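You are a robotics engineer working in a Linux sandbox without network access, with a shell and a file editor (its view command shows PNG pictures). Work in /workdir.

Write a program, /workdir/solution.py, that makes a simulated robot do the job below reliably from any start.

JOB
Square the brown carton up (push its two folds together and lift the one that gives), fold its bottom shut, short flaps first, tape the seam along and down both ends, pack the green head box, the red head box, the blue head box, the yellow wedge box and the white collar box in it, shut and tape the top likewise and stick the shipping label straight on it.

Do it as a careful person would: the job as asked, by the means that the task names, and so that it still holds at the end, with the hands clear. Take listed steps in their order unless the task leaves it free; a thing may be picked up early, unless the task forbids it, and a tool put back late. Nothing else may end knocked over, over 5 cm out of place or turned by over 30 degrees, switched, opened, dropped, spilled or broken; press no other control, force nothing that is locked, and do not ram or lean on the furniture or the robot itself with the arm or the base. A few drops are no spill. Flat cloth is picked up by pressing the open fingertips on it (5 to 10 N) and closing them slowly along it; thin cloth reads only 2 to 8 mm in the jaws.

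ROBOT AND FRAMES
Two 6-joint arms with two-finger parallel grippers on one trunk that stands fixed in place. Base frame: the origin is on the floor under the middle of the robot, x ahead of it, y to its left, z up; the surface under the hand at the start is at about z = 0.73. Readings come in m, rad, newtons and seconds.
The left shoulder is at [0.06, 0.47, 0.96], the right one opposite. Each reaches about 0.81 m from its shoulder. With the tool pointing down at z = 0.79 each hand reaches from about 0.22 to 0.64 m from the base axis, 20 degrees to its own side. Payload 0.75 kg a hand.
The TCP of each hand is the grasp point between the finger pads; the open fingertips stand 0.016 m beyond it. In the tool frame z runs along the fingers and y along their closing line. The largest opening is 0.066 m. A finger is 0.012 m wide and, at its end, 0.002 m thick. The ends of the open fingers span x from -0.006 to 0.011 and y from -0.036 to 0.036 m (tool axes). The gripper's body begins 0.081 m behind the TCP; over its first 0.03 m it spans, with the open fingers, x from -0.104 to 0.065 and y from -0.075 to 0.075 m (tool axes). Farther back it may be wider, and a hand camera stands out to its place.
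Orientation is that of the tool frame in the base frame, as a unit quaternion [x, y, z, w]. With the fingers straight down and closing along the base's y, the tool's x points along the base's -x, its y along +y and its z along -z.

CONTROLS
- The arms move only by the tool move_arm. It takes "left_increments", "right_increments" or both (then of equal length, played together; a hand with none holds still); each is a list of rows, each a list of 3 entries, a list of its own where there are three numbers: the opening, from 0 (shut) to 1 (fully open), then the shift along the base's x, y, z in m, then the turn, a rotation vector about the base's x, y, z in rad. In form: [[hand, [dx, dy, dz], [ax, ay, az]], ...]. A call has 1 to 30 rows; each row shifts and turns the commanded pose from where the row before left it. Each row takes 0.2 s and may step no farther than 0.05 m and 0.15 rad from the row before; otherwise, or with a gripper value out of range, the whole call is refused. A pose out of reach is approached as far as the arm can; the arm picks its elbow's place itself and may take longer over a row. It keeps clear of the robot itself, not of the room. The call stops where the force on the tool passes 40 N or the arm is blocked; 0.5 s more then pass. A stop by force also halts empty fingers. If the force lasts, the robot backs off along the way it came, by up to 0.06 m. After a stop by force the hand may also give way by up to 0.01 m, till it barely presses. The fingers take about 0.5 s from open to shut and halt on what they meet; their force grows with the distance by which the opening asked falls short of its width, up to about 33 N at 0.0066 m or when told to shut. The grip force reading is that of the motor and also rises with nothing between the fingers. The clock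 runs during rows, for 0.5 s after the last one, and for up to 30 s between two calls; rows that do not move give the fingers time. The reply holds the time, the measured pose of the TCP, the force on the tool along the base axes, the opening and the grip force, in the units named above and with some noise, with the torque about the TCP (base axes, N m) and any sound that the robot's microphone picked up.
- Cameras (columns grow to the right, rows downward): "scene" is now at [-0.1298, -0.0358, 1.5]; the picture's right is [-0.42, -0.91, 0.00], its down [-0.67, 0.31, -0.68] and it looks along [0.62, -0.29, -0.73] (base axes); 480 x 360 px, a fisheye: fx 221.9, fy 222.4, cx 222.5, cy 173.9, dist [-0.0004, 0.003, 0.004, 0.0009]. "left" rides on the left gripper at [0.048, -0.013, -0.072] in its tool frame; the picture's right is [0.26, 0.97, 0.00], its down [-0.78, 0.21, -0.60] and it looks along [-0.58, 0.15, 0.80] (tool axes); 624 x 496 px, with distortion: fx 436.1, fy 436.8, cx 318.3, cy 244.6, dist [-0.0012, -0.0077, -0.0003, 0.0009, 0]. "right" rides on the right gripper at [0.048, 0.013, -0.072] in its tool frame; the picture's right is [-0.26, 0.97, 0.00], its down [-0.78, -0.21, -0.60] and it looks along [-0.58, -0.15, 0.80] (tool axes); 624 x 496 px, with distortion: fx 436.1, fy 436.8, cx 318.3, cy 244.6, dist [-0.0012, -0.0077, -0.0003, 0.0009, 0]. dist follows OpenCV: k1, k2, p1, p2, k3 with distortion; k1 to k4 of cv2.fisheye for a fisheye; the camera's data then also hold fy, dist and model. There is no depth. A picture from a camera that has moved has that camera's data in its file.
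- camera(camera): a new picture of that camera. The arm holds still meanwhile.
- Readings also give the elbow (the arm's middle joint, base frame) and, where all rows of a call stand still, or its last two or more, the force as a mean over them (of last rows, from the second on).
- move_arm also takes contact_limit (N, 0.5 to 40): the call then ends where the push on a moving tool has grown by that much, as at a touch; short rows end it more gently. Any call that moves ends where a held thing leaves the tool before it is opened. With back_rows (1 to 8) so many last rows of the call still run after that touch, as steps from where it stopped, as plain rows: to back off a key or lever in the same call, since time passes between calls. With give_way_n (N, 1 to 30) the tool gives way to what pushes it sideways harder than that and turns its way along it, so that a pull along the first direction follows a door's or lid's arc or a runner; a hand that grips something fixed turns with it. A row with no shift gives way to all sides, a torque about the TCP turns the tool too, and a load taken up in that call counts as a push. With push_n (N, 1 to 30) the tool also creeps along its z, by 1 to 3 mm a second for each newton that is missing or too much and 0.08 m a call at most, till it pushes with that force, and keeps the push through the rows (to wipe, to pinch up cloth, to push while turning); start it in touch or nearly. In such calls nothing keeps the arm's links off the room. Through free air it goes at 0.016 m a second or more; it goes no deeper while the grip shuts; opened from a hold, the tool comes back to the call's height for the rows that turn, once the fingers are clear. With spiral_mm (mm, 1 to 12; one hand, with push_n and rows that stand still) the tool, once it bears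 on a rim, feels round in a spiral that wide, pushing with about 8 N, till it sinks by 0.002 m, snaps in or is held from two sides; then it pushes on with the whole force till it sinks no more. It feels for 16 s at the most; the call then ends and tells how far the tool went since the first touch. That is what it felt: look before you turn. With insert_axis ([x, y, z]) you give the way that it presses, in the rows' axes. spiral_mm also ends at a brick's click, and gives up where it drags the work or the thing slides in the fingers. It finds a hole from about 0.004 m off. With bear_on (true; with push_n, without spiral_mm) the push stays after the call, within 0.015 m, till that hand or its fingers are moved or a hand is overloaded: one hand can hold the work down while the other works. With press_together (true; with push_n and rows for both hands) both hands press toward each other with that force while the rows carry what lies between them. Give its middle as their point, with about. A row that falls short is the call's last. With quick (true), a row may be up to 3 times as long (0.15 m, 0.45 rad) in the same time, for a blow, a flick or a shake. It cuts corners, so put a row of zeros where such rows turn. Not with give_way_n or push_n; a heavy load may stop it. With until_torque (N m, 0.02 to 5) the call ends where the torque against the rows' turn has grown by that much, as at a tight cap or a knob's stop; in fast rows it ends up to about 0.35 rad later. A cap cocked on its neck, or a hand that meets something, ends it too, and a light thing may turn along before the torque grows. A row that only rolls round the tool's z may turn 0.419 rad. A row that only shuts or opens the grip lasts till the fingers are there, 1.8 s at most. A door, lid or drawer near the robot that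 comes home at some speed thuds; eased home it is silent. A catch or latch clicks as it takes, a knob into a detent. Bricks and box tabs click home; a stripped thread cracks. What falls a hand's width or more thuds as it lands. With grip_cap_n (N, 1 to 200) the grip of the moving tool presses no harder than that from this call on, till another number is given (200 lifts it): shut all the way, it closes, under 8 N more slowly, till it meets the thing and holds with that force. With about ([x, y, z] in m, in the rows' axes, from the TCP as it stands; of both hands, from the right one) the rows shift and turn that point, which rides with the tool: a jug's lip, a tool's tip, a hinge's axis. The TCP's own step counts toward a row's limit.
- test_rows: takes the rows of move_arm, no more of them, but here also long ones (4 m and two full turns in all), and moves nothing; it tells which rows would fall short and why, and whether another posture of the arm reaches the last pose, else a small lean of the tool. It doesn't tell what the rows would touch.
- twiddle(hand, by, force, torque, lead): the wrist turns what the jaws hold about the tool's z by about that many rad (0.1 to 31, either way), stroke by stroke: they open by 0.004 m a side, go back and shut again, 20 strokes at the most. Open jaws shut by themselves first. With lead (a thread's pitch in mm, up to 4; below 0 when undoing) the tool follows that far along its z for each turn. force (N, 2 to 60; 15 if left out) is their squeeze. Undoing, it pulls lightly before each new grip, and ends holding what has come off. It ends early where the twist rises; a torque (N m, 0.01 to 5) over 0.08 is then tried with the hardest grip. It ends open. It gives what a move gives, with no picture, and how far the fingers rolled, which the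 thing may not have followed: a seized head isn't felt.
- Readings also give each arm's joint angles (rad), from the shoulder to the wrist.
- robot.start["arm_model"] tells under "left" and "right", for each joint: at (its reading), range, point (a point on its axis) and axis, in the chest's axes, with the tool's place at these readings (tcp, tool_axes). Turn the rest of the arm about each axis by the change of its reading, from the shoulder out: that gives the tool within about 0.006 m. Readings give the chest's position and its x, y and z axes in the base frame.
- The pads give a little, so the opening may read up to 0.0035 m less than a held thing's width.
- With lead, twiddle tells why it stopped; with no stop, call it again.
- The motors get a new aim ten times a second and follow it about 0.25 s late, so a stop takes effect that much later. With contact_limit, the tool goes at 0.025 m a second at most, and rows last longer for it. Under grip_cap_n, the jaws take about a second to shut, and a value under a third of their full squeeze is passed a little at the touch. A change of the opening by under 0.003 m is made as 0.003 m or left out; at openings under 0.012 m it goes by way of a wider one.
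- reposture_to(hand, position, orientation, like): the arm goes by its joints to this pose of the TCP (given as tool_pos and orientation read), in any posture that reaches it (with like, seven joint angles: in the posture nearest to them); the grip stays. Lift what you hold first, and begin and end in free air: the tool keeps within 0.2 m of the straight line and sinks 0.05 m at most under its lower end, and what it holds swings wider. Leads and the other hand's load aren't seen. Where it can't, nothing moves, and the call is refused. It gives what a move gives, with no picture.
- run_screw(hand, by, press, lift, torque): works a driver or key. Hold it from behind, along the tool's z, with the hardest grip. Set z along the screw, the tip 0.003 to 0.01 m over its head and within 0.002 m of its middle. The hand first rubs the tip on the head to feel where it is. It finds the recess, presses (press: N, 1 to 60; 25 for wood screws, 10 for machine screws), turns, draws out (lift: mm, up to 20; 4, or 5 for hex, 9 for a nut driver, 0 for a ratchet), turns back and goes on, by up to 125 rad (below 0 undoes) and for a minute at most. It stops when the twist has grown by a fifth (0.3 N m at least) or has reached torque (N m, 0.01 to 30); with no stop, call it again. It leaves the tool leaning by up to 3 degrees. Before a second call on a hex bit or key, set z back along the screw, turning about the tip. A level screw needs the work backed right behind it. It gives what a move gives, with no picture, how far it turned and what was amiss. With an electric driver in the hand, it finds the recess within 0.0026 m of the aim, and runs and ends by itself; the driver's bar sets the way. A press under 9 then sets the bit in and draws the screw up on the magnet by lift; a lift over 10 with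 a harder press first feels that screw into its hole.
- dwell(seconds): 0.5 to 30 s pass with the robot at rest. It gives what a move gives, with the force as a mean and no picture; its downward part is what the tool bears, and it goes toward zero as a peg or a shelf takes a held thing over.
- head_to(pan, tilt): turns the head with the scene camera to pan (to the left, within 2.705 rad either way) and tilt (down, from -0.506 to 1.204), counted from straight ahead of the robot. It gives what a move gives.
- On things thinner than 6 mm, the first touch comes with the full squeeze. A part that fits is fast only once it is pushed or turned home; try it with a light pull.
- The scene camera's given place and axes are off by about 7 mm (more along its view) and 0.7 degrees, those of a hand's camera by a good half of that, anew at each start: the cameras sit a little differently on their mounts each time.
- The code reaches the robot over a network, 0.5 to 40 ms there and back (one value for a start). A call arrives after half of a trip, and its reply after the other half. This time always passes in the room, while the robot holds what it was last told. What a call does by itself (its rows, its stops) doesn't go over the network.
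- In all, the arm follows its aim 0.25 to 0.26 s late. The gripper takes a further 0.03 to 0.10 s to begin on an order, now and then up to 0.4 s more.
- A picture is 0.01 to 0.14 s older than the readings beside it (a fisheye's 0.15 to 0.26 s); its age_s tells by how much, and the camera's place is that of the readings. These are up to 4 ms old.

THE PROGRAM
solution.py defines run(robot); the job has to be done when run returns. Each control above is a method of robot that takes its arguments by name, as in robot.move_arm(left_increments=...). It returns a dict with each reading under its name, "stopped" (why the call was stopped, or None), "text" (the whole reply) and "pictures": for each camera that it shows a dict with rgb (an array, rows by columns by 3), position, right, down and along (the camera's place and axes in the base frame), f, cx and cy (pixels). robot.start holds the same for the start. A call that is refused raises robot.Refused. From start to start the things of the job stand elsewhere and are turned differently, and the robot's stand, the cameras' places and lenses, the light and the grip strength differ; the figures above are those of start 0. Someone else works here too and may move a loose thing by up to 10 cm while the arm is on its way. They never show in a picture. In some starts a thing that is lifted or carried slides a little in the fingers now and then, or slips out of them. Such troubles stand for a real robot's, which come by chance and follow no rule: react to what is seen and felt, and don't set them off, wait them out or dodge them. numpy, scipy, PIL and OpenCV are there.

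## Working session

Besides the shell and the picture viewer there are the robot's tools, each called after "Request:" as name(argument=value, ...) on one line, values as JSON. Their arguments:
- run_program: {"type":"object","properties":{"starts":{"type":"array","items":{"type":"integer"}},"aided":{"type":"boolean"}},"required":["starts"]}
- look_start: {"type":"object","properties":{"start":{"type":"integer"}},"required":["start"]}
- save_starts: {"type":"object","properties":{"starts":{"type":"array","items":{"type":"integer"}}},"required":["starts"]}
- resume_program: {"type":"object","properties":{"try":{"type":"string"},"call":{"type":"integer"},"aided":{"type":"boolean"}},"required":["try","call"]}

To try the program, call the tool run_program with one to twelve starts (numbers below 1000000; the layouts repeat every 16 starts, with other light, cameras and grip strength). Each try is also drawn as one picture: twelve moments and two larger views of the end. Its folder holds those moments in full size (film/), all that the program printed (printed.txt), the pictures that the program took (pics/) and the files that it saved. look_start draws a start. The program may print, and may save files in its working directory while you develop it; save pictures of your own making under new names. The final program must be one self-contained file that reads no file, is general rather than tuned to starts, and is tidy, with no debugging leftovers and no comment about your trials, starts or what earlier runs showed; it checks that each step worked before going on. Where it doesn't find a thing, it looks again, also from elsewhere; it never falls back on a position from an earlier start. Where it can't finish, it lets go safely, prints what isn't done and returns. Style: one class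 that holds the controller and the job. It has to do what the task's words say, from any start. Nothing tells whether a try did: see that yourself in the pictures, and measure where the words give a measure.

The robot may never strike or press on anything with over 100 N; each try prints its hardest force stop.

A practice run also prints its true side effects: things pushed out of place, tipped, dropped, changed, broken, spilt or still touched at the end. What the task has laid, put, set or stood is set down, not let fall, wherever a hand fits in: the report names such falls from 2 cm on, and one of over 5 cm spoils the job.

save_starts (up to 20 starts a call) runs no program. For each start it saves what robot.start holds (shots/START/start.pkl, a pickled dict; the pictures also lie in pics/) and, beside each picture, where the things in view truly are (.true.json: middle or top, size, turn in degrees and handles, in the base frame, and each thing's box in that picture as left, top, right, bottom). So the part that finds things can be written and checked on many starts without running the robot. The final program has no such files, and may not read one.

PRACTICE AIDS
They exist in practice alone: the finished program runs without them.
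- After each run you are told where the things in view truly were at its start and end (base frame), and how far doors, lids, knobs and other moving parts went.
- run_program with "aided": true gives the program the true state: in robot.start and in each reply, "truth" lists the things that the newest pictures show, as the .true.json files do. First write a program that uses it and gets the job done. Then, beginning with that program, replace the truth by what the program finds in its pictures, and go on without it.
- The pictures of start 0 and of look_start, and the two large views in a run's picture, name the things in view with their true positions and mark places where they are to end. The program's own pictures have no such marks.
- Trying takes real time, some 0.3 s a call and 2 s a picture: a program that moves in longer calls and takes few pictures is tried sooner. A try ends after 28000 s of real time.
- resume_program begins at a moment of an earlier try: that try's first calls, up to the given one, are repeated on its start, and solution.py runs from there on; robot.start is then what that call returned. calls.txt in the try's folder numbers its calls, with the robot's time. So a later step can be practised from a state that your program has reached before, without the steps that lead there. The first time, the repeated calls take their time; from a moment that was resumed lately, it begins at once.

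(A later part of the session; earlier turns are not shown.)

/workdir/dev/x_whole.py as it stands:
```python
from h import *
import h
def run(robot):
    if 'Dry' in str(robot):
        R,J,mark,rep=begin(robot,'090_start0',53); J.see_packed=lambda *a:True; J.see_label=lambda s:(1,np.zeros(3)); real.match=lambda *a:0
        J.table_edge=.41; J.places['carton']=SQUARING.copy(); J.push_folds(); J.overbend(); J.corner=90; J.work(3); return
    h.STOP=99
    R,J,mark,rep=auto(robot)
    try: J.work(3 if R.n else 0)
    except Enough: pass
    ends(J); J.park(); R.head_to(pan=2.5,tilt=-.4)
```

```bash
cd /workdir; cat > tmp/g.sh <<'E'
for d in /workdir/runs/$1*; do echo "#### $(basename $d)"; grep -v -E "^#edge|^#gap|^#stance|^ *\.$|heard|^#fallen|gripped|swung|^    true|refind|survey|drawn" $d/printed.txt | sed -E 's/np.float32//g; s/\(the readings.*//; s/l e\([^)]*\) F\([^)]*\) w(66|0) r/r/; s/ r e\([^)]*\) F\([^)]*\) w66//; s/ c\([^)]*\)//; s/the force on the tool passed its limit//; s/spot True//; s/ t=.*real.*//; s/true //; s/  +/ /g' | cut -c1-110 | head -${2:-36} | tr '\n' '|'; echo; done
E
bash tmp/g.sh 103
```

```text
#### 103_start0
== dropped @41|45 plate [ 704. -638. 147.] None|47 plate [ 702. -634. 147.] h(706 -638 759) yaw146 tilt0|50 on r e(-2 1 3) F(-3 0 20) w0 h(708 -639 759) yaw146 tilt0|51 dragged r e(-5 -9 3) F(6 0 9) w0 h(664 -721 759) yaw145 tilt0|54 plate [ 658. -723. 145.] h(659 -722 759) yaw145 tilt0|56 plate [ 656. -718. 145.] h(659 -722 759) yaw145 tilt0|59 on r e(-1 -0 3) F(-4 1 19) w0 h(662 -723 759) yaw145 tilt0|60 dragged r e(2 1 3) F(8 -1 13) w0 h(584 -722 759) yaw144 tilt0|63 plate [ 577. -722. 145.] h(578 -722 759) yaw144 tilt0|65 plate [ 575. -716. 146.] h(578 -722 759) yaw144 tilt0|== recovered @65|== dropped @78|82 face [ 433. -681. 132.]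 h(436 -681 751) yaw132 tilt176|84 face [ 432. -678. 132.] h(436 -681 751) yaw132 tilt176|#shift [ 0.27 -0.7 30. ] [-0. 0. -1.]|88 handle r e(-0 -1 -0) F(2 0 1) w22 h(435 -682 751) yaw131 tilt176|92 shifted r e(4 -6 5) F(1 -2 5) w25 h(283 -714 754) yaw18 tilt5|96 plate [ 282. -714. 18.] h(281 -716 759) yaw18 tilt0|98 plate [ 280. -712. 18.] h(281 -716 759) yaw18 tilt0|== recovered @98|== dropped @111|116 roll [ 545. -728. 133.] h(553 -743 762) yaw130 tilt90|118 roll [ 551. -742. 130.] h(553 -743 762) yaw130 tilt90|122 plate [ 628. -690. 107.] None|124 plate [ 624. -689. 105.] h(627 -692 759) yaw105 tilt0|128 on r e(-5 1 -1) F(-5 1 16) w0 h(627 -692 759) yaw105 tilt0|129 dragged r e(-3 3 -0) F(5 -1 10) w0 h(533 -698 760) yaw96 tilt1|132 plate [ 532. -696. 97.] h(531 -699 759) yaw96 tilt0|134 plate [ 527. -696. 95.] h(531 -699 759) yaw96 tilt0|== recovered @134|
#### 103_start1
== dropped @41|47 roll [ 339. -760. 77.] h(343 -758 762) yaw78 tilt90|49 roll [ 341. -754. 77.] h(343 -758 762) yaw78 tilt90|53 plate [ 431. -777. 56.] h(430 -776 759) yaw57 tilt0|55 plate [ 429. -774. 56.] h(430 -776 759) yaw57 tilt0|== recovered @55|== dropped @67|72 face [ 260. -618. 97.] h(259 -621 751) yaw97 tilt176|74 face [ 260. -616. 97.] h(259 -621 751) yaw97 tilt176|#shift [ 0.42 -0.5 -120. ] [-0. 0. -1.]|77 handle r e(1 -0 0) F(1 -1 -0) w22 h(261 -621 751) yaw97 tilt176|79 shifted r e(2 -0 6) F(-7 1 9) w27 h(402 -490 753) yaw-145 tilt6|83 plate [ 403. -490. 216.] h(405 -487 759) yaw-145 tilt0|85 plate [ 401. -488. 215.] h(405 -487 759) yaw-145 tilt0|== recovered @85|== dropped @97|101 roll [ 488. -650. 120.] h(487 -646 762) yaw121 tilt90|103 roll [ 484. -644. 120.] h(487 -646 762) yaw121 tilt90|107 roll [ 495. -643. 111.] h(494 -638 762) yaw111 tilt90|109 roll [ 490. -635. 110.] h(494 -638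 762) yaw111 tilt90|113 roll [ 502. -636. 93.] h(507 -631 762) yaw97 tilt90|115 roll [ 504. -629. 96.] h(507 -631 762) yaw97 tilt90|119 roll [ 495. -626. 118.] h(494 -623 762) yaw118 tilt90|121 roll [ 492. -622. 118.] h(494 -623 762) yaw118 tilt90|125 roll [ 504. -618. 106.] h(504 -615 762) yaw106 tilt90|127 roll [ 502. -613. 105.] h(504 -615 762) yaw106 tilt90|131 roll [ 512. -613. 95.] h(514 -609 762) yaw96 tilt90|133 roll [ 510. -608. 95.] h(514 -609 762) yaw96 tilt90|Trouble the tape gun cannot be laid right| at 135 ['recover_gun:1944']|139 face [ 411. -629. 133.] h(408 -624 751) yaw132 tilt176|141 face [ 406. -621. 132.] h(408 -624 751) yaw132 tilt176|#shift [ 0.27 -0.7 30. ] [-0. 0. -1.]|146 handle r e(0 -1 -1) F(-4 2 -0) w22 h(409 -624 751) yaw132 tilt176|150 shifted r e(7 -5 7) F(2 0 13) w23 h(287 -708 753) yaw23 tilt6|154 plate [ 286. -708. 22.] h(285 -709 759) yaw23 tilt0|
#### 103_start2
== dropped @43|49 roll [ 353. -670. 85.] h(342 -676 762) yaw84 tilt90|51 roll [ 353. -663. 83.] h(342 -676 762) yaw84 tilt90|55 plate [ 451. -681. 62.] h(436 -692 759) yaw61 tilt0|57 plate [ 450. -679. 62.] h(436 -692 759) yaw61 tilt0|== recovered @57|== dropped @72|76 roll [ 408. -822. 93.] h(398 -823 762) yaw94 tilt90|78 roll [ 417. -810. 94.] h(398 -823 762) yaw94 tilt90|82 roll [ 423. -816. 80.] h(412 -819 762) yaw81 tilt90|84 roll [ 432. -805. 81.] h(412 -819 762) yaw81 tilt90|88 roll [ 438. -813. 66.] h(426 -819 762) yaw67 tilt90|90 roll [ 449. -806. 69.] h(426 -819 762) yaw67 tilt90|94 roll [ 455. -816. 55.] h(440 -821 762) yaw55 tilt90|96 roll [ 466. -810. 58.] h(440 -821 762) yaw55 tilt90|100 plate [ 513. -864. 13.] None|102 plate [ 520. -861. 16.] h(494 -871 759) yaw15 tilt0|Trouble the tape gun lies out of reach| at 102 ['recover_gun:1943', 'draw_gun:1907', 'require:598']|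 [104] right hand SHORT row 7 (row 7: joint 5 at its end (1 is at the shoulder); short by 0.016 m and 0.0 rad)|107 plate [ 513. -863. 13.] None|109 plate [ 518. -859. 16.] h(494 -871 759) yaw15 tilt0|112 on r e(-3 1 6) F(-5 5 17) w0 h(496 -872 759) yaw15 tilt0|113 dragged r e(-1 1 6) F(6 -4 11) w0 h(457 -798 759) yaw13 tilt0|116 plate [ 470. -786. 12.] None|118 plate [ 477. -778. 13.] h(453 -792 759) yaw12 tilt0|121 on r e(-1 2 2) F(-3 2 18) w0 h(455 -793 759) yaw12 tilt0|122 dragged r e(-2 -1 2) F(7 -2 10) w0 h(373 -794 759) yaw12 tilt0|125 plate [ 383. -786. 11.] h(366 -792 759) yaw12 tilt0|127 plate [ 389. -780. 13.] h(366 -792 759) yaw12 tilt0|130 on r e(1 -0 2) F(-3 2 19) w0 h(368 -794 759) yaw12 tilt0|131 dragged r e(2 -2 2) F(6 -5 12) w0 h(308 -742 759) yaw12 tilt0|134 plate [ 319. -732. 11.] h(304 -738 759) yaw11 tilt0|136 plate [ 323. -726. 12.] h(304 -738 759) yaw11 tilt0|== dropped @148|152 plate [ 400. -766. 74.] h(385 -771 759) yaw73 tilt0|
#### 103_start5
== dropped @44|50 roll [ 467. -760. 113.] h(466 -760 762) yaw113 tilt90|52 roll [ 463. -762. 112.] h(466 -760 762) yaw113 tilt90|56 plate [ 553. -733. 90.] h(550 -735 759) yaw89 tilt0|58 plate [ 549. -736. 89.] h(550 -735 759) yaw89 tilt0|== recovered @58|== dropped @71|75 roll [ 434. -840. 94.] h(440 -834 762) yaw96 tilt90|77 roll [ 436. -836. 95.] h(440 -834 762) yaw96 tilt90|81 plate [ 532. -827. 73.] h(527 -828 759) yaw72 tilt0|83 plate [ 526. -830. 72.] h(527 -828 759) yaw72 tilt0|86 on r e(-3 -1 -0) F(-4 2 17) w0 h(530 -830 759) yaw72 tilt0|87 dragged r e(-1 3 -0) F(3 -5 9) w0 h(512 -747 759) yaw69 tilt0|90 plate [ 511. -741. 69.] h(509 -745 759) yaw69 tilt0|92 plate [ 507. -747. 69.] h(509 -745 759) yaw69 tilt0|== recovered @92|== dropped @106|110 face [ 265. -832. 123.] h(258 -829 751) yaw120 tilt176|112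 face [ 255. -830. 120.] h(258 -829 751) yaw120 tilt176|117 on r e(-1 1 4) F(-3 4 24) w0 h(260 -832 751) yaw120 tilt176|118 dragged r e(0 1 4) F(1 -4 7) w0 h(334 -747 759) yaw138 tilt180|121 face [ 337. -746. 141.] h(336 -744 751) yaw139 tilt176|123 face [ 339. -749. 139.] h(336 -744 751) yaw139 tilt176|126 on r e(-2 1 4) F(-6 5 29) w0 h(340 -747 751) yaw139 tilt176|127 dragged r e(3 -3 4) F(-6 -1 16) w0 h(419 -725 752) yaw140 tilt174|130 face [ 416. -727. 142.] h(417 -728 751) yaw140 tilt176|132 face [ 416. -731. 140.] h(417 -728 751) yaw140 tilt176|#shift [ 0.47 -0.55 -150. ] [ 0.26 -0.22 -0.94]|136 handle r e(1 -0 1) F(-3 2 2) w22 h(417 -728 751) yaw140 tilt176|139 shifted r e(2 2 5) F(-5 0 4) w26 h(464 -533 753) yaw-166 tilt6|143 plate [ 466. -533. 194.] h(467 -531 759) yaw-166 tilt0|145 plate [ 463. -534. 195.] h(467 -531 759) yaw-166 tilt0|== recovered @145|
```

```bash
cd /workdir && cp dev/x_whole.py dev/x.py && cat mk.sh && cat clean.py && wc -l src/*.py
```

```text
#!/bin/bash
cat /workdir/src/*.py > /workdir/dev/real.py
"""dev/real.py -> dev/final.py without the development hooks"""
import re,ast
s=open('/workdir/dev/real.py').read()
s=''.join(l for l in s.splitlines(True) if not re.match(r"\s*(REP\(|MARK\(|TRACE\(|print\('#)",l))
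s=s.replace('def work(self, first=0):','def work(self):').replace('list(enumerate(steps))[first:]','enumerate(steps)')
ast.parse(s); assert not re.search(r'REP|MARK|TRACE',s)
open('/workdir/dev/final.py','w').write(s); print(len(s.splitlines()),'lines; longest',max(map(len,s.splitlines())))
    52 src/00_head.py
   181 src/10_geom.py
   132 src/20_kin.py
   289 src/30_vis.py
   242 src/40_ctrl.py
   210 src/50_see.py
   242 src/60_boxes.py
   152 src/70_square.py
   271 src/75_flaps.py
   265 src/80_tape.py
    50 src/85_pack.py
   127 src/90_label.py
   156 src/95_job.py
  2369 total
```

```bash
cd /workdir && cat src/80_tape.py
```

```text
    # Taping. The gun hangs nose down from the right hand and goes from right to left.

    def hold_gun(self, in_hand):
        self.in_hand, self.contact['right'] = in_hand, apply(in_hand, ROLLER)
        self.load['right'] = np.column_stack([apply(in_hand, GUN_BALLS[:, :3]), GUN_BALLS[:, 3]])
        self.weight['right'] = (apply(in_hand, (.1, .01, 0)), 5.)

    @staticmethod
    def gun_arc(place):
        """The tool's poses as the gun, with its nose on the table, swings in the fingers till it leans on the hand."""
        gun = flat(place, TABLE + GUN_HEIGHT)
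        nose, axes = apply(gun, (.24, 0, -GUN_HEIGHT)), (gun @ GUN_GRIP)[:3, :3]
        arm = apply(gun, GUN_GRIP[:3, 3]) - nose
        return [pose(nose + rotation(gun[:3, 1] * a) @ arm, axes) for a in np.linspace(0, math.radians(GUN_SWING + 4), 6)]

    def gun_place(self, place):
        """The place, turned a little about the grip if the wrist cannot turn that far."""
        trials = [np.r_[place[:2] + ((rz(place[2]) - rz(place[2] + turn)) @ GUN_GRIP[:3, 3])[:2], place[2] + turn]
                  for turn in (0, 4, -4, 8, -8, 12)]
        return max(trials, key=lambda trial: min(self.ease('right', self.gun_arc(trial)), .06))

    def take_gun(self):
        for _ in range(6):
            expected = self.places['gun']
            self.grip['right'] = 1.
            self.go('right', eye_at('right', apply(flat(expected), (.09, 0, GUN_HEIGHT)), .24, aim(expected[2])))
            if not self.refind(self.look('right'), 'gun'):
                self.seek('gun')
            if np.linalg.norm((self.places['gun'] - expected) / (.02, .02, 12)) > 1:
                continue
            grasp, *arc = self.gun_arc(self.gun_place(self.places['gun']))
            self.grip['right'] = .7
            self.go('right', shifted(grasp, UP * .07))
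            self.settle('right', tries=2)
            if not self.move({'right': grasp}, speed=.08):
                self.settle('right', tries=3)
                self.jaws('right', 0, rows=6, grip_cap_n=16)
                if .017 < self.width('right') < .028:
                    self.held['right'] = 'gun', self.places.pop('gun')
                    self.gun_home = self.held['right'][1] if self.gun_home is None else self.gun_home
                    self.hold_gun(GUN_HELD)
                    REP('gripped')
                    self.glide({'right': arc}, speed=.05)
                    self.jaws('right', 0, grip_cap_n=200)
                    REP('swung')
                    self.glide({'right': shifted(arc[-1], UP * .03)})
                    return
                self.jaws('right', .045, grip_cap_n=200)
            self.glide({'right': shifted(grasp, UP * .07)})
        raise RuntimeError('the tape gun could not be picked up')

    def lay_gun(self):
        """Lays the gun back where it was found; while the carton is yet to be turned over, out of its way."""
        place = self.gun_place(self.gun_home if self.packed else GUN_REST)
        arc = self.gun_arc(place)[::-1]
        self.go('right', shifted(arc[0], UP * .03), room=.015)
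        self.settle('right', within=.004, tries=1)
        self.glide({'right': arc}, speed=.06)
        REP('laid')
        self.contact['right'] = TIP
        self.let_go('right', .05)
        self.places['gun'] = place
        self.glide({'right': shifted(arc[-1], UP * .07)})

    def spot_fallen_gun(self, view):
        """Seeks the gun by its red parts, in every stance; tells whether it was seen."""
        def trial(stance):
            model = partial(fallen_gun_layers, stance, view['pose'][:3, 3])
            starts = [np.r_[blob - rz(heading)[:2, :2] @ point, heading] for blob in red for heading in range(0, 360, 15)
                      for point in apply(STANCES[stance], [X * -.045, X * .02, ROLL])[:, :2]]
            starts.sort(key=lambda place: -worth([view], model(place)))
            places = [search([view], model, place, (.02, .02, 8), 5) for place in starts[:2]]
            return max(((worth([view], model(place)), match(view, model(place)), stance, place) for place in places),
                       key=lambda item: item[0])

        things = [part for name, place in self.places.items() if name != 'gun'
                  for _, parts in self.layers(name, place) for part in parts]
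        view = hidden(view, [PLINTH, *things], 3)
        red = list(blobs(view, 'red', TABLE + .035, .008, .04, 3))
        if not red:
            return False
        found = sorted(map(trial, STANCES), key=lambda item: -item[0])
        print('#fallen', view['camera'], [(round(w), round(float(m), 2), s) for w, m, s, p in found])
        _, score, stance, place = found[0]
        if score > .5:
            self.stance, self.places['gun'] = stance, place
        return score > .5

    def find_fallen_gun(self):
        for hand, point in [(None, None), *LOOKOUTS]:
            self.park(*[other for other in HANDS if other != hand])
            if self.spot_fallen_gun(self.peer(hand, np.r_[point, TABLE], .4) if hand else self.look('scene')):
                middle = apply(flat(self.places['gun']), (.06, 0, GUN_HEIGHT))
                if self.spot_fallen_gun(self.peer('right' if middle[1] < 0 else 'left', middle, .36)):
                    return
        raise RuntimeError('the tape gun is not to be seen')

    def gun_at_hand(self, place):
        return self.ease('right', self.gun_arc(self.gun_place(place)), self.obstacles('gun'), .046) > 0

    def ways_to_shift_gun(self):
        """The paths by which the tool raises the gun by its handle's end till it hangs, and lays it on its plate."""
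        def course(place, points, toward, tilt, lean=0):
            return [flat(place) @ pose((x, 0, z), rx(lean * (z < .11)) @ aim(toward, tilt)) for x, z in points]

        def free(spare):
            spine = apply(flat(spare), [(x, 0, .02) for x in (-.04, .05, .14, .22)])
            return distances(spine, others).min() > .09 and spine[:, 1].min() > -.76 and self.gun_at_hand(spare)

        place, others, over = self.places['gun'], self.obstacles('gun'), 180 * (self.stance == 'face')
        spares = sorted(filter(free, np.mgrid[.27:.55:.05, -.75:-.4:.05, -180:180:30].reshape(3, -1).T),
                        key=lambda spare: np.linalg.norm(apply(flat(spare), X * .27) - apply(flat(place), X * .1)))
        for lean, tilt, toward in product((0, 15, -15, 28, -28), (0, 20), (0, 180)):
            up = course(place, RAISING, toward, tilt, lean)
            up.insert(0, shifted(up[0], up[0][:3, 2] * -.06))
            if self.ease('right', up[:3], others, .04) < 0:
                continue
            for spare, more in product(spares, (0, 360, -360)):
                down, turn = course(spare, LOWERING, toward + over, tilt), wrap(spare[2] + over - place[2]) + more
                across = [pose(up[-1][:3, 3] + (down[0] - up[-1])[:3, 3] * share, rz(turn * share) @ up[-1][:3, :3])
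                          for share in np.linspace(0, 1, 9)[1:-1]]
                room = distances(np.array([frame[:3, 3] - UP * .3 for frame in (up[-1], *across)]), others)
                if room.min() >= min(room[0], .08) and self.ease('right', up + across + down, others, .022) > 0:
                    yield spare, up + across + down

    def draw_gun(self):
        """Draws the gun toward where it has more room."""
        def merit(pull):
            room = distances(spine + pull, self.obstacles('gun')).min()
            return min(room, .09) - .2 * np.hypot(*(spine[1] + pull - SHOULDER['right'] - X * .35)[:2])

        spine = apply(flat(self.places['gun']), [(x, 0, .02) for x in (-.06, .09, .22)])
        top = apply(flat(self.places['gun']) @ STANCES[self.stance], (.105, .02, 0)) + UP * .027
        pull = max((rz(heading)[:, 0] * .08 for heading in range(0, 360, 20)), key=merit)
        require(self.draw('gun', top, pull), 'the tape gun lies out of reach')

    def shift_gun(self, spare, path):
        """Lays the gun on its plate in a free place; on the way it swings between the fingers."""
        above, grasp, *path = path
        print('#shift', spare, grasp[:3, 2].round(2))
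        self.park('left')
        self.grip['right'] = .04 / JAW
        self.go('right', above)
        self.settle('right', tries=2)
        self.glide({'right': grasp}, speed=.06)
        self.settle('right')
        self.jaws('right', 0, rows=6, grip_cap_n=14)
        REP('handle')
        if self.width('right') > .017:
            self.weight['right'] = TIP, 3.
            self.move({'right': path}, speed=.1)
            self.stance, self.places['gun'] = 'plate', spare
        REP('shifted')
        self.let_go('right', .05)
        self.glide({'right': shifted(self.goal['right'], UP * .07)}, grip_cap_n=200)

    def recover_gun(self):
        """Finds the gun after a fall, and brings it to lie on its plate where it can be taken."""
        for _ in range(6):
            self.find_fallen_gun()
            place = self.places['gun']
            if self.stance in ('roll', 'roller'):
                frame = flat(place) @ STANCES[self.stance]
                x, y, z = apply(frame, ROLL)
                self.tip_over('gun', np.r_[x, y, place[2]], .06, z + .05 - TABLE, -.03 * STANCES[self.stance][1, 2])
            elif self.stance == 'plate' and self.gun_at_hand(place):
                return
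            elif way := next(self.ways_to_shift_gun(), None):
                self.shift_gun(*way)
            else:
                self.draw_gun()
        raise RuntimeError('the tape gun cannot be laid right')

    def see_gun(self):
        """Measures how the gun sits in the hand, and in the same views where the carton stands."""
        def in_hand(x):
            return nudged(self.in_hand @ pose(GUN_GRIP[:3, 3]), x) @ pose(-GUN_GRIP[:3, 3])

        def model(x):
            return gun_layers(tool @ in_hand(x))

        views, tool = [self.look('scene'), self.look('left')], self.tool('right')
        gun = gun_layers(tool @ self.in_hand)[1][1]
        self.see_carton(doubt=.012, corner=1, flaps=2 * (self.upper[0] < 80), views=[hidden(view, gun, 12) for view in views])
        views = [hidden(view, self.layers('carton', self.places['carton'])[0][1]) for view in views]
        x = search(views, model, np.zeros(6), (.015, 0, 0, 0, .12, .09), 3)
        self.hold_gun(in_hand(fit(views, model, x, (.01, .002, .003, .01, .06, .05))[0]))
        require(abs(rotvec((inverse(GUN_HELD) @ self.in_hand)[:3, :3])[1]) < .11, 'the tape gun has slid in the fingers')

    def veer(self):
        """How far both hands turn at the left end to make up for the carton's heading, as they have little reach to spare."""
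        return np.clip(TAPING[2] + 1 - self.places['carton'][2], 0, 7)

    def roller(self, x, z, lean=0, push=0 * UP):
        """The tool's pose that has the roller on the seam's line, a little askew if the arm needs that.

        The gun's nose leans along the way.
        """
        y = np.interp(x, (-.084, .108), (.002, -.005))  # the tape's pull draws the roller aside
        axes = rz(np.interp(x, (.108, .133), (0, self.veer()))) @ ry(-lean) @ np.column_stack([-UP, -X, Y])
        trials = [self.rim() @ tip_at((x, y, z), rz(skew) @ axes, ROLLER) @ inverse(self.in_hand)
                  for skew in (0, -2, 2, -4, 4, -6)]
        return max(trials, key=lambda frame: min(self.ease('right', [frame], push=push), .01))

    def roll(self, *stops, push=0 * UP, speed=.04, wait=0):
        """Takes the roller through stops; tells whether tape was heard to come off the roll."""
        before = self.sounds.count('rip')
        self.glide({'right': [self.roller(*stop, push) for stop in stops]}, speed=speed, push={'right': push}, wait=wait)
        REP(f'{stops[-1]} {np.linalg.norm(push):.0f}')
        return self.sounds.count('rip') > before

    def dab(self, stop, way, forces=(9, 12, 13)):
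        """Presses the roller on, harder each time, till the tape takes."""
        return any(self.roll(stop, push=way * force, speed=.03, wait=3) for force in forces)

    def pressing(self, x, y, directions, veer=0):
        """The pose of the left fingertips on the long flaps, in the first direction that the arm can take."""
        trials = [self.rim() @ tip_at((x, y, .004), rz(veer) @ aim(*direction)) for direction in directions]
        return max(trials, key=lambda frame: min(self.ease('left', [shifted(frame, UP * .04)]),
                                                 self.ease('left', [frame], push=-UP * 17), .02))

    def tape(self):
        """Lays a strip up the right end, along the seam and down the left end, and notes where it took."""
        self.grip['left'] = 1.
        self.go('right', self.roller(-.155, .045, -8))
        self.go('left', shifted(self.pressing(*ON_BOTH_FLAPS), UP * .086))
        self.see_gun()
        along = self.rim()[:3, 0]
        both_flaps, far_flap = self.pressing(*ON_BOTH_FLAPS), self.pressing(*ON_FAR_FLAP, self.veer())
        self.glide({'left': shifted(both_flaps, UP * .066)})
        self.settle('left', tries=2)
        self.glide({'left': both_flaps}, speed=.04, push={'left': -UP * 16})
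        require(self.miss('left')[2] > -.016, 'the flaps cannot be pressed shut')
        self.roll((-.146, .02, -8), (-.144, -.045, -8), speed=.08)
        self.settle('right')
        self.sounds = ''
        took = [any(self.dab((-.126, z, -6), along) for z in (-.039, -.033))]
        took.append(any([self.dab((-.126, z, -6), along) for z in (-.022, -.008)]))
        self.roll((-.127, .008, -5), push=along * 4, speed=.03)
        self.roll((-.12, .026, -3), (-.084, .026, 2))
        self.settle('right')
        took.append(self.dab((-.084, .016, 2), -UP))
        took.append(self.roll((-.06, .016, 6), (-.01, .016, 6), push=-UP * 8))
        self.glide({'left': shifted(both_flaps, UP * .026)}, speed=.04)
        self.grip['left'] = .013 / JAW
        self.glide({'left': [shifted(both_flaps, UP * .036 + along * .03), shifted(far_flap, UP * .031)]})
        self.settle('left', tries=2)
        self.move({'left': far_flap}, speed=.04, push={'left': -UP * 16})
        require(self.reply['left_wrist_force'][2] > 8, 'the carton cannot be held down')
        took.append(self.roll((.07, .016, 6), (.108, .016, 0), push=-UP * 8))
        self.roll((.122, .021, -18), (.133, .01, -38), (.136, -.006, -57))
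        down = []
        for z in -.006, -.017, -.029:
            self.roll((.135, z, -57))
            self.settle('right', within=.003, tries=2)
            down.append(self.dab((.127, z, -57), -along, (8, 11)))
            self.roll((.135, z, -57))
        took.append(sum(down) > 1)
        print('#took', took, down, 'snap' in self.sounds)
        self.roll((.15, -.042, -45), (.15, .04, -20), speed=.05)
        self.upper[:], self.taped = 90, self.taped | took
        self.move({'right': self.roller(.11, .13, -10)}, speed=.06)
        self.grip['left'] = .4
        self.move({'left': shifted(far_flap, UP * .035 - far_flap[:3, 2] * .02)})
```

```bash
cd /workdir && cat src/60_boxes.py src/95_job.py
```

```text
    # Finding everything.

    def parked(self, hand):
        return np.linalg.norm(difference(self.goal[hand], PARKED[hand])) < .02

    def park(self, *hands):
        for hand in hands or HANDS:
            if not self.parked(hand):
                self.go(hand, PARKED[hand])

    def survey(self):
        """Finds the things, and learns from them how the arms and the cameras truly stand."""
        self.park()
        self.reply = self.robot.head_to(**HEAD)
        taken = [(self.look('scene'), self.reply)]
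        for hand, (middle, directions) in SURVEY.items():
            for direction in directions:
                self.go(hand, eye_at(hand, [*middle, TABLE], .36, aim(*direction)))
                taken.append((self.look(hand), self.reply))
            self.park(hand)
        views, latest = [view for view, _ in taken], self.reply
        for camera in (*HANDS, 'scene'):
            self.mats[camera] = mat_colour([view for view in views if view['camera'] == camera])
        for view, self.reply in taken:
            self.classify(view)
        self.reply = latest
        for name in ('carton', *BOXES):
            place = next((place for view in views if (place := self.spot(view, name)) is not None), None)
            if place is not None:
                self.places[name] = place
        require('carton' in self.places, 'the carton is not to be seen')
        require(np.median(self.calibrate(views)) > 60, 'the cameras do not agree on where the things are')
        self.headroom = .04
        view = self.look('scene')
        self.table_edge = left_edge(view, self.mats['scene'])
        print('#edge', round(self.table_edge, 3))
        for name in TITLES:
            if name in self.places and self.refind(view, name):
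                continue
            self.places[name] = self.spot(view, name)
            if self.places[name] is None:
                del self.places[name]
                self.seek(name)

    # The small boxes. A grip is the tool's pose in the axes of a box, from the middle of its underside.

    @staticmethod
    def approach(hand, place, grip, lean=0):
        """The poses from which a hand looks at a box, comes down on it and grips it."""
        grasp = flat(place) @ pose(UP * (.015 + .0003 * abs(lean)), rx(lean)) @ pose(-UP * .015) @ grip
        return [eye_at(hand, apply(flat(place), UP * .015), .2, grasp[:3, :3]), shifted(grasp, UP * .045), grasp]

    def grips(self, name, place, obstacles, shapes, least=0.):
        """The ways to take a box by its long sides, the best first; a shape is a hand, tilt, lean, shift and height."""
        found = []
        for toward, (hand, tilt, lean, shift, height) in product((0, 180), shapes):
            grip = turned(rz(toward)) @ pose((shift, 0, height), aim(0, tilt))
            ease = self.ease(hand, self.approach(hand, place, grip, lean), obstacles, self.sizes[name][1] + .022)
            if ease > least:
                flaws = abs(tilt - PACKING_TILT) / 500 + abs(lean) / 70 + abs(shift) * 4 + .15 * (hand == 'right')
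                found.append((flaws - min(ease, .2), hand, grip, lean))
        return [way[1:] for way in sorted(found, key=lambda way: way[0])]

    def packing_grips(self, name, place, least=0.):
        shapes = [(hand, PACKING_TILT, 0, s * (LANES[name][0] - HAND_LANE), GRIP_HEIGHTS[name]) for hand, s in SIDE.items()]
        return self.grips(name, place, [*self.obstacles(name, 'carton'), OPEN_CARTON], shapes, least)

    def tip_over(self, name, place, width, height, liking=0.):
        """Pushes a tall thing over to the side that has most room, with a liking for its left; returns where it falls."""
        others, ways = self.obstacles(name), []
        for hand, side, tilt, turn in product(HANDS, (90, -90), (20, 0, -15), (0, 90, -90, 180)):
            frame = flat(place + UP * side)
            path = [frame @ tip_at((x, 0, height + z), aim(turn, tilt))
                    for x, z in ((-width / 2 - .03, .03), (-width / 2 - .03, -.036), (.035, .008), (.035, .04))]
            bed = apply(frame, [(width / 2 + height * share, 0, .01) for share in (.5, 1)])
            room = min(distances(bed, others).min(), self.table_edge - bed[1, 1], .08) + liking * side / 90
            ease = min(self.ease(hand, path, others), .05)
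            ways.append((10 * ease + room, hand, path, np.r_[bed[0, :2], place[2] + side]))
        _, hand, (above, *path), fallen = max(ways, key=lambda way: way[0])
        self.park(OTHER[hand])
        self.grip[hand] = 0.
        self.go(hand, above)
        self.glide({hand: path}, speed=.05)
        return fallen

    def pick(self, name, choose):
        """Takes a box up from the table by the first of the ways that choose(place) gives; returns the hand or None."""
        for _ in range(8):
            if self.sizes[name][2] > .06:
                self.places[name] = self.tip_over(name, self.places[name], *self.sizes[name][1:])
                self.sizes[name] = BOXES[name]
            expected, (length, width, height) = self.places[name], self.sizes[name]
            way = next(iter(choose(expected)), None)
            if way is None:
                return None
            hand, grip, lean = way
            self.park(OTHER[hand])
            self.grip[hand] = 1.
            self.go(hand, self.approach(hand, expected, grip, lean)[0])
            view = self.look(hand)
            if not self.refind(view, name):
                self.seek(name)
                continue
            self.see_stance(view, name)
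            place = self.places[name]
            place[2] = expected[2] + wrap(place[2] - expected[2], 180)
            if np.hypot(*(place - expected)[:2]) > .015 or abs(place[2] - expected[2]) > 12 or self.sizes[name][2] != height:
                continue
            _, above, grasp = self.approach(hand, place, grip, lean)
            self.grip[hand] = min((width + .024) / JAW, 1.)
            self.glide({hand: above})
            self.settle(hand, tries=2)
            if not self.move({hand: grasp}, speed=.08):
                self.settle(hand, tries=3)
                self.jaws(hand, 0)
                if abs(self.width(hand) - width) < .006:
                    self.held[hand] = name, grip, self.places.pop(name)
                    self.weight[hand] = (apply(inverse(grip), UP * height / 2), BOX_WEIGHTS[name])
                    self.load[hand] = np.array([[*apply(inverse(grip), (x, 0, height / 2)), .025]
                                                for x in (.015 - length / 2, 0, length / 2 - .015)])
                    self.glide({hand: shifted(grasp, UP * .055)}, speed=.1)
                    return hand
                self.jaws(hand, width + .024)
            self.glide({hand: above})
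        raise RuntimeError(f'the {TITLES[name]} could not be picked up')

    def let_go(self, hand, opening):
        self.held[hand], self.weight[hand], self.load[hand] = None, (TIP, 0.), np.zeros((0, 4))
        self.jaws(hand, opening)

    def in_the_way(self, name):
        length, width, _ = self.sizes[name]
        edge = [(x * length, y * width, 0) for x in (-.5, 0, .5) for y in (-.5, .5)]
        return distances(apply(flat(self.places[name]), edge), WORK_AREA).min() < 0

    def free_places(self, name, place):
        """The places where a box would be clear of everything, the nearest first."""
        length, width, _ = self.sizes[name]
        spares = np.mgrid[.23:.6:.025, -.49:.49:.025, -180:180:30].reshape(3, -1).T
        along = np.column_stack([np.cos(np.radians(spares[:, 2])), np.sin(np.radians(spares[:, 2])), 0 * spares[:, 2]])
        spines = [spares * [1, 1, 0] + UP * (TABLE + .005) + along * (length - width) * k for k in (-.5, 0, .5)]
        spares = spares[np.all([(distances(points, self.obstacles(name)) > .055) & (distances(points, WORK_AREA) > .035)
                                & (points[:, 1] < self.table_edge - .036) for points in spines], axis=0)]
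        return spares[np.argsort(np.hypot(*(spares - place)[:, :2].T) + np.abs(wrap(spares[:, 2] - place[2])) / 3000)]

    def spare_place(self, name, spares, hand, grip):
        """The first of the places where a hand can set a box down so that it can be packed from there."""
        others = self.obstacles(name)
        for spare in spares[np.linalg.norm(spares[:, :2] - SHOULDER[hand][:2], axis=1) < .7]:
            if (self.ease(hand, self.approach(hand, spare, grip), others, self.sizes[name][1] + .022) > .1
                    and self.packing_grips(name, spare, .1)):
                return spare
        return None

    def ways_aside(self, name, place):
        spares = self.free_places(name, place)
        shapes = product(HANDS, (20, 0, 30, 40, 50, -15, -30), (0, -10, 10, -20, 20), (0, -.018), [.026])
        ways = self.grips(name, place, self.obstacles(name, self.lying and 'carton'), shapes)[:20]
        return (way for way in ways if self.spare_place(name, spares, *way[:2]) is not None)

    def review(self):
        """Looks whether the boxes still lie where they did."""
        view = self.look('scene')
        for name in BOXES:
            if name in self.places:
                self.refind(view, name)

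    def set_down(self, hand):
        """Sets the box in a hand on a free place, or else back where it came from."""
        name, grip, place = self.held[hand]
        self.review()
        spare = self.spare_place(name, self.free_places(name, place), hand, grip)
        spare = place if spare is None else spare
        down = flat(spare) @ grip
        self.go(hand, shifted(down, UP * .055), room=.012)
        self.glide({hand: shifted(down, UP * .012)}, speed=.1)
        self.settle(hand, within=.004, tries=1)
        self.glide({hand: shifted(down, -UP * .002)}, speed=.04)
        self.let_go(hand, self.sizes[name][1] + .024)
        self.places[name] = spare
        self.glide({hand: shifted(down, UP * .06)})

    def set_aside(self, name):
        """Moves a box to a better place; tells whether there was a way to."""
        hand = self.pick(name, lambda place: self.ways_aside(name, place))
        if hand:
            self.set_down(hand)
        return bool(hand)

    def draw(self, name, top, pull):
        """Draws a thing over the table by a fingertip on its top; tells whether a hand could."""
        for turn, (first, last), hand in product((0, 45, -45), DRAWING, HANDS):
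            toward = bearing(top - SHOULDER[hand]) + turn
            on, end = tip_at(top, aim(toward, first)), tip_at(top + pull, aim(toward, last))
            above = shifted(on, UP * .03)
            if self.ease(hand, [above, on, end], self.obstacles(name), push=-UP * 9) > 0:
                self.park(OTHER[hand])
                self.grip[hand] = 0.
                self.go(hand, above)
                self.settle(hand)
                self.glide({hand: on}, speed=.04, push={hand: -UP * 9})
                REP('on')
                self.glide({hand: end}, speed=.05, push={hand: 5 * unit(pull) - UP * 9})
                REP('dragged')
                self.glide({hand: shifted(end, UP * .05)}, speed=.08)
                self.places[name] = self.places[name] + pull
                return True
        return False

    def draw_in(self, name):
        """Draws a box to the nearest place where it can be gripped; tells whether there was a way to."""
        place, (length, width, height), others = self.places[name], self.sizes[name], self.obstacles(name)
        spares, shapes = self.free_places(name, place), list(product(HANDS, (20, 0, 40), (0, -20, 20), [0], [.026]))
        for spare in spares[np.abs(wrap(spares[:, 2] - place[2], 180)) <= 15][:80]:
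            pull = (spare - place) * [1, 1, 0]
            swept = [apply(flat(place), slab((length, width, 0), UP * .01)) + pull * share for share in (.2, .4, .6, .8)]
            tops = apply(flat(place), [(x * length, 0, height) for x in (0, .3, -.3)])
            if (np.linalg.norm(pull) > .03 and distances(np.vstack(swept), others).min() > 0
                    and self.grips(name, spare, others, shapes, .1) and any(self.draw(name, top, pull) for top in tops)):
                self.seek(name)
                return True
        return False

    def free_up(self, name):
        """Moves a box to a better place, or else the nearest box that can be moved, or else draws it in."""
        lying = [other for other in BOXES if other in self.places]
        lying.sort(key=lambda other: np.linalg.norm((self.places[other] - self.places[name])[:2]))
        if min(np.hypot(*(self.places[name] - SHOULDER[hand])[:2]) for hand in HANDS) > .64:
            lying = [name]
        return any(self.set_aside(other) for other in lying[:3]) or self.draw_in(name)

    def clear_work_area(self):
        for _ in range(4):
            for name in sorted(BOXES, key=lambda name: -self.places[name][1]):
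                if self.in_the_way(name):
                    self.free_up(name)
            self.park()
            self.review()
            if not any(map(self.in_the_way, BOXES)):
                return
        raise RuntimeError('the work area could not be cleared')

    # The job. After a mishap each step can be taken up again.

    def lay_out(self):
        """Makes room, lays the flat carton ready and moves the boxes that could not be packed from where they lie."""
        self.clear_work_area()
        self.lay_out_carton()
        for name in BOXES:
            if not self.packing_grips(name, self.places[name], .05):
                self.set_aside(name)

    def seal(self):
        """Tapes the seam, and once more if the strip did not take everywhere."""
        if self.taped.all():
            return
        self.take_gun()
        MARK('gun')
        for _ in range(2):
            if not self.taped.all():
                self.tape()
        self.park('left')
        self.lay_gun()
        require(self.taped.all(), 'the tape did not take')

    def stand_on_top(self):
        if self.lying:
            self.carry(FOLDING, 90, 30, HEIGHT / 2)

    def shut_bottom(self):
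        if np.abs((self.places['carton'] - FOLDING) / (.02, .03, 9)).max() > 1:
            self.carry(FOLDING)
        self.shut_flaps()

    def tape_bottom(self):
        for _ in range(2):
            if np.abs((self.places['carton'] - TAPING) / (.015, .012, 4.5)).max() > 1:
                self.carry(TAPING)
        MARK('at taping')
        self.seal()

    def stand_upright(self):
        self.check_carton('the carton is not where it was taped')
        if self.lower[0] < 45:
            self.carry(PACKING, -180, 195)
        MARK('flipped')
        self.splay()

    def shut_top(self):
        self.park()
        self.check_carton('the carton is not where it was packed')
        self.shut_flaps()

    def tape_top(self):
        for _ in range(5):
            if self.places['carton'][1] > TAPING[1] + .012:
                self.nudge(TAPING)
            else:
                self.swing(TAPING)
        MARK('nudged')
        self.seal()
        self.check_carton('the carton is not where it was taped')

    def put_gun_back(self):
        """Sees to it that the gun lies as it was found."""
        for _ in range(3):
            self.park('right')
            self.seek('gun')
            now, home = (apply(flat(place), (.09, 0, 0)) for place in (self.places['gun'], self.gun_home))
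            print('#gun', (now - home).round(3), round(wrap(self.places['gun'][2] - self.gun_home[2])))
            if np.linalg.norm(now - home) < .04 and abs(wrap(self.places['gun'][2] - self.gun_home[2])) < 22:
                return
            self.take_gun()
            self.lay_gun()
        raise RuntimeError('the tape gun does not lie where it was found')

    def get_clear(self):
        """Draws the hands back, lays down the gun or the box that they still hold and parks them."""
        self.rest(1.5)
        for hand in HANDS:
            if hand in self.bending:
                finger, first, last = self.bending.pop(hand)
                self.move({hand: [finger(hand, angle)[0] for angle in np.linspace(last, first, 7)[1:]]}, speed=.08)
            if self.held[hand] and self.held[hand][0] != 'label' and self.width(hand) < .012:
                self.let_go(hand, JAW)
            if not self.held[hand]:  # shut fingers may have caught a flap between them
                self.contact[hand], self.grip[hand] = TIP, max(self.grip[hand], .25)
        for hand in HANDS:
            self.trim[hand], tool = np.zeros(6), self.tool(hand)
            way = [shifted(tool, UP * up - tool[:3, 2] * [.04, .04, 0]) for up in (.07, .13)]
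            for _ in range(3):
                if not self.parked(hand) and self.tool(hand)[2, 3] < tool[2, 3] + .06:
                    self.move({hand: way}, speed=.08, grip_cap_n=200)
        if 'carton' in self.places and not self.lying:
            known = self.places['carton'], self.corner
            if self.see_carton(doubt=.03) < .8:
                self.places['carton'], self.corner = known
        for hand in HANDS:
            name = self.held[hand] and self.held[hand][0]
            if name == 'gun':
                self.lay_gun()
            elif name in BOXES:
                self.set_down(hand)
            if name != 'label':
                self.park(hand)

    def take_stock(self):
        """Finds again what was dropped or may have been pushed."""
        if 'carton' not in self.places:
            return
        if self.lying:
            self.see_carton(doubt=.03, corner=40)
        else:
            self.inspect_carton('the carton is not to be seen')
        if self.gun_home is not None and ('gun' not in self.places or self.stance != 'plate'):
            self.recover_gun()
        for name in TITLES:
            if name in self.places or name in self.packed:
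                continue
            if name in BOXES and self.lower[0] > 45 and self.see_packed('left', name):
                self.packed.append(name)
            else:
                self.seek(name)

    def attempt(self, title, step):
        """Tries a step up to five times; tells whether it was done."""
        for attempt in range(5):
            try:
                if attempt:
                    self.get_clear()
                    self.take_stock()
                step()
                return True
            except Exception as trouble:
                print(f'Trouble with {title}: {trouble}')
                TRACE(trouble)
        return False

    def work(self, first=0):
        steps = [('finding the things', self.survey), ('laying the things out', self.lay_out),
                 ('squaring the carton', self.square), ('standing it on its top', self.stand_on_top),
                 ('folding the bottom shut', self.shut_bottom), ('taping the bottom', self.tape_bottom),
                 ('standing the carton upright', self.stand_upright),
                 *[('packing the ' + TITLES[name], partial(self.pack, name)) for name in BOXES],
                 ('folding the top shut', self.shut_top), ('taping the top', self.tape_top),
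                 ('sticking the label on', self.stick_label), ('putting the tape gun back', self.put_gun_back)]
        for index, (title, step) in list(enumerate(steps))[first:]:
            if not self.attempt(title, step):
                self.attempt('getting the hands clear', self.get_clear)
                print('Not done:', ', '.join(title for title, _ in steps[index:]))
                return
            MARK(f'step {index} {title}')
        print('The carton is packed, taped and labelled.')


def run(robot):
    CartonPacker(robot).work()
```

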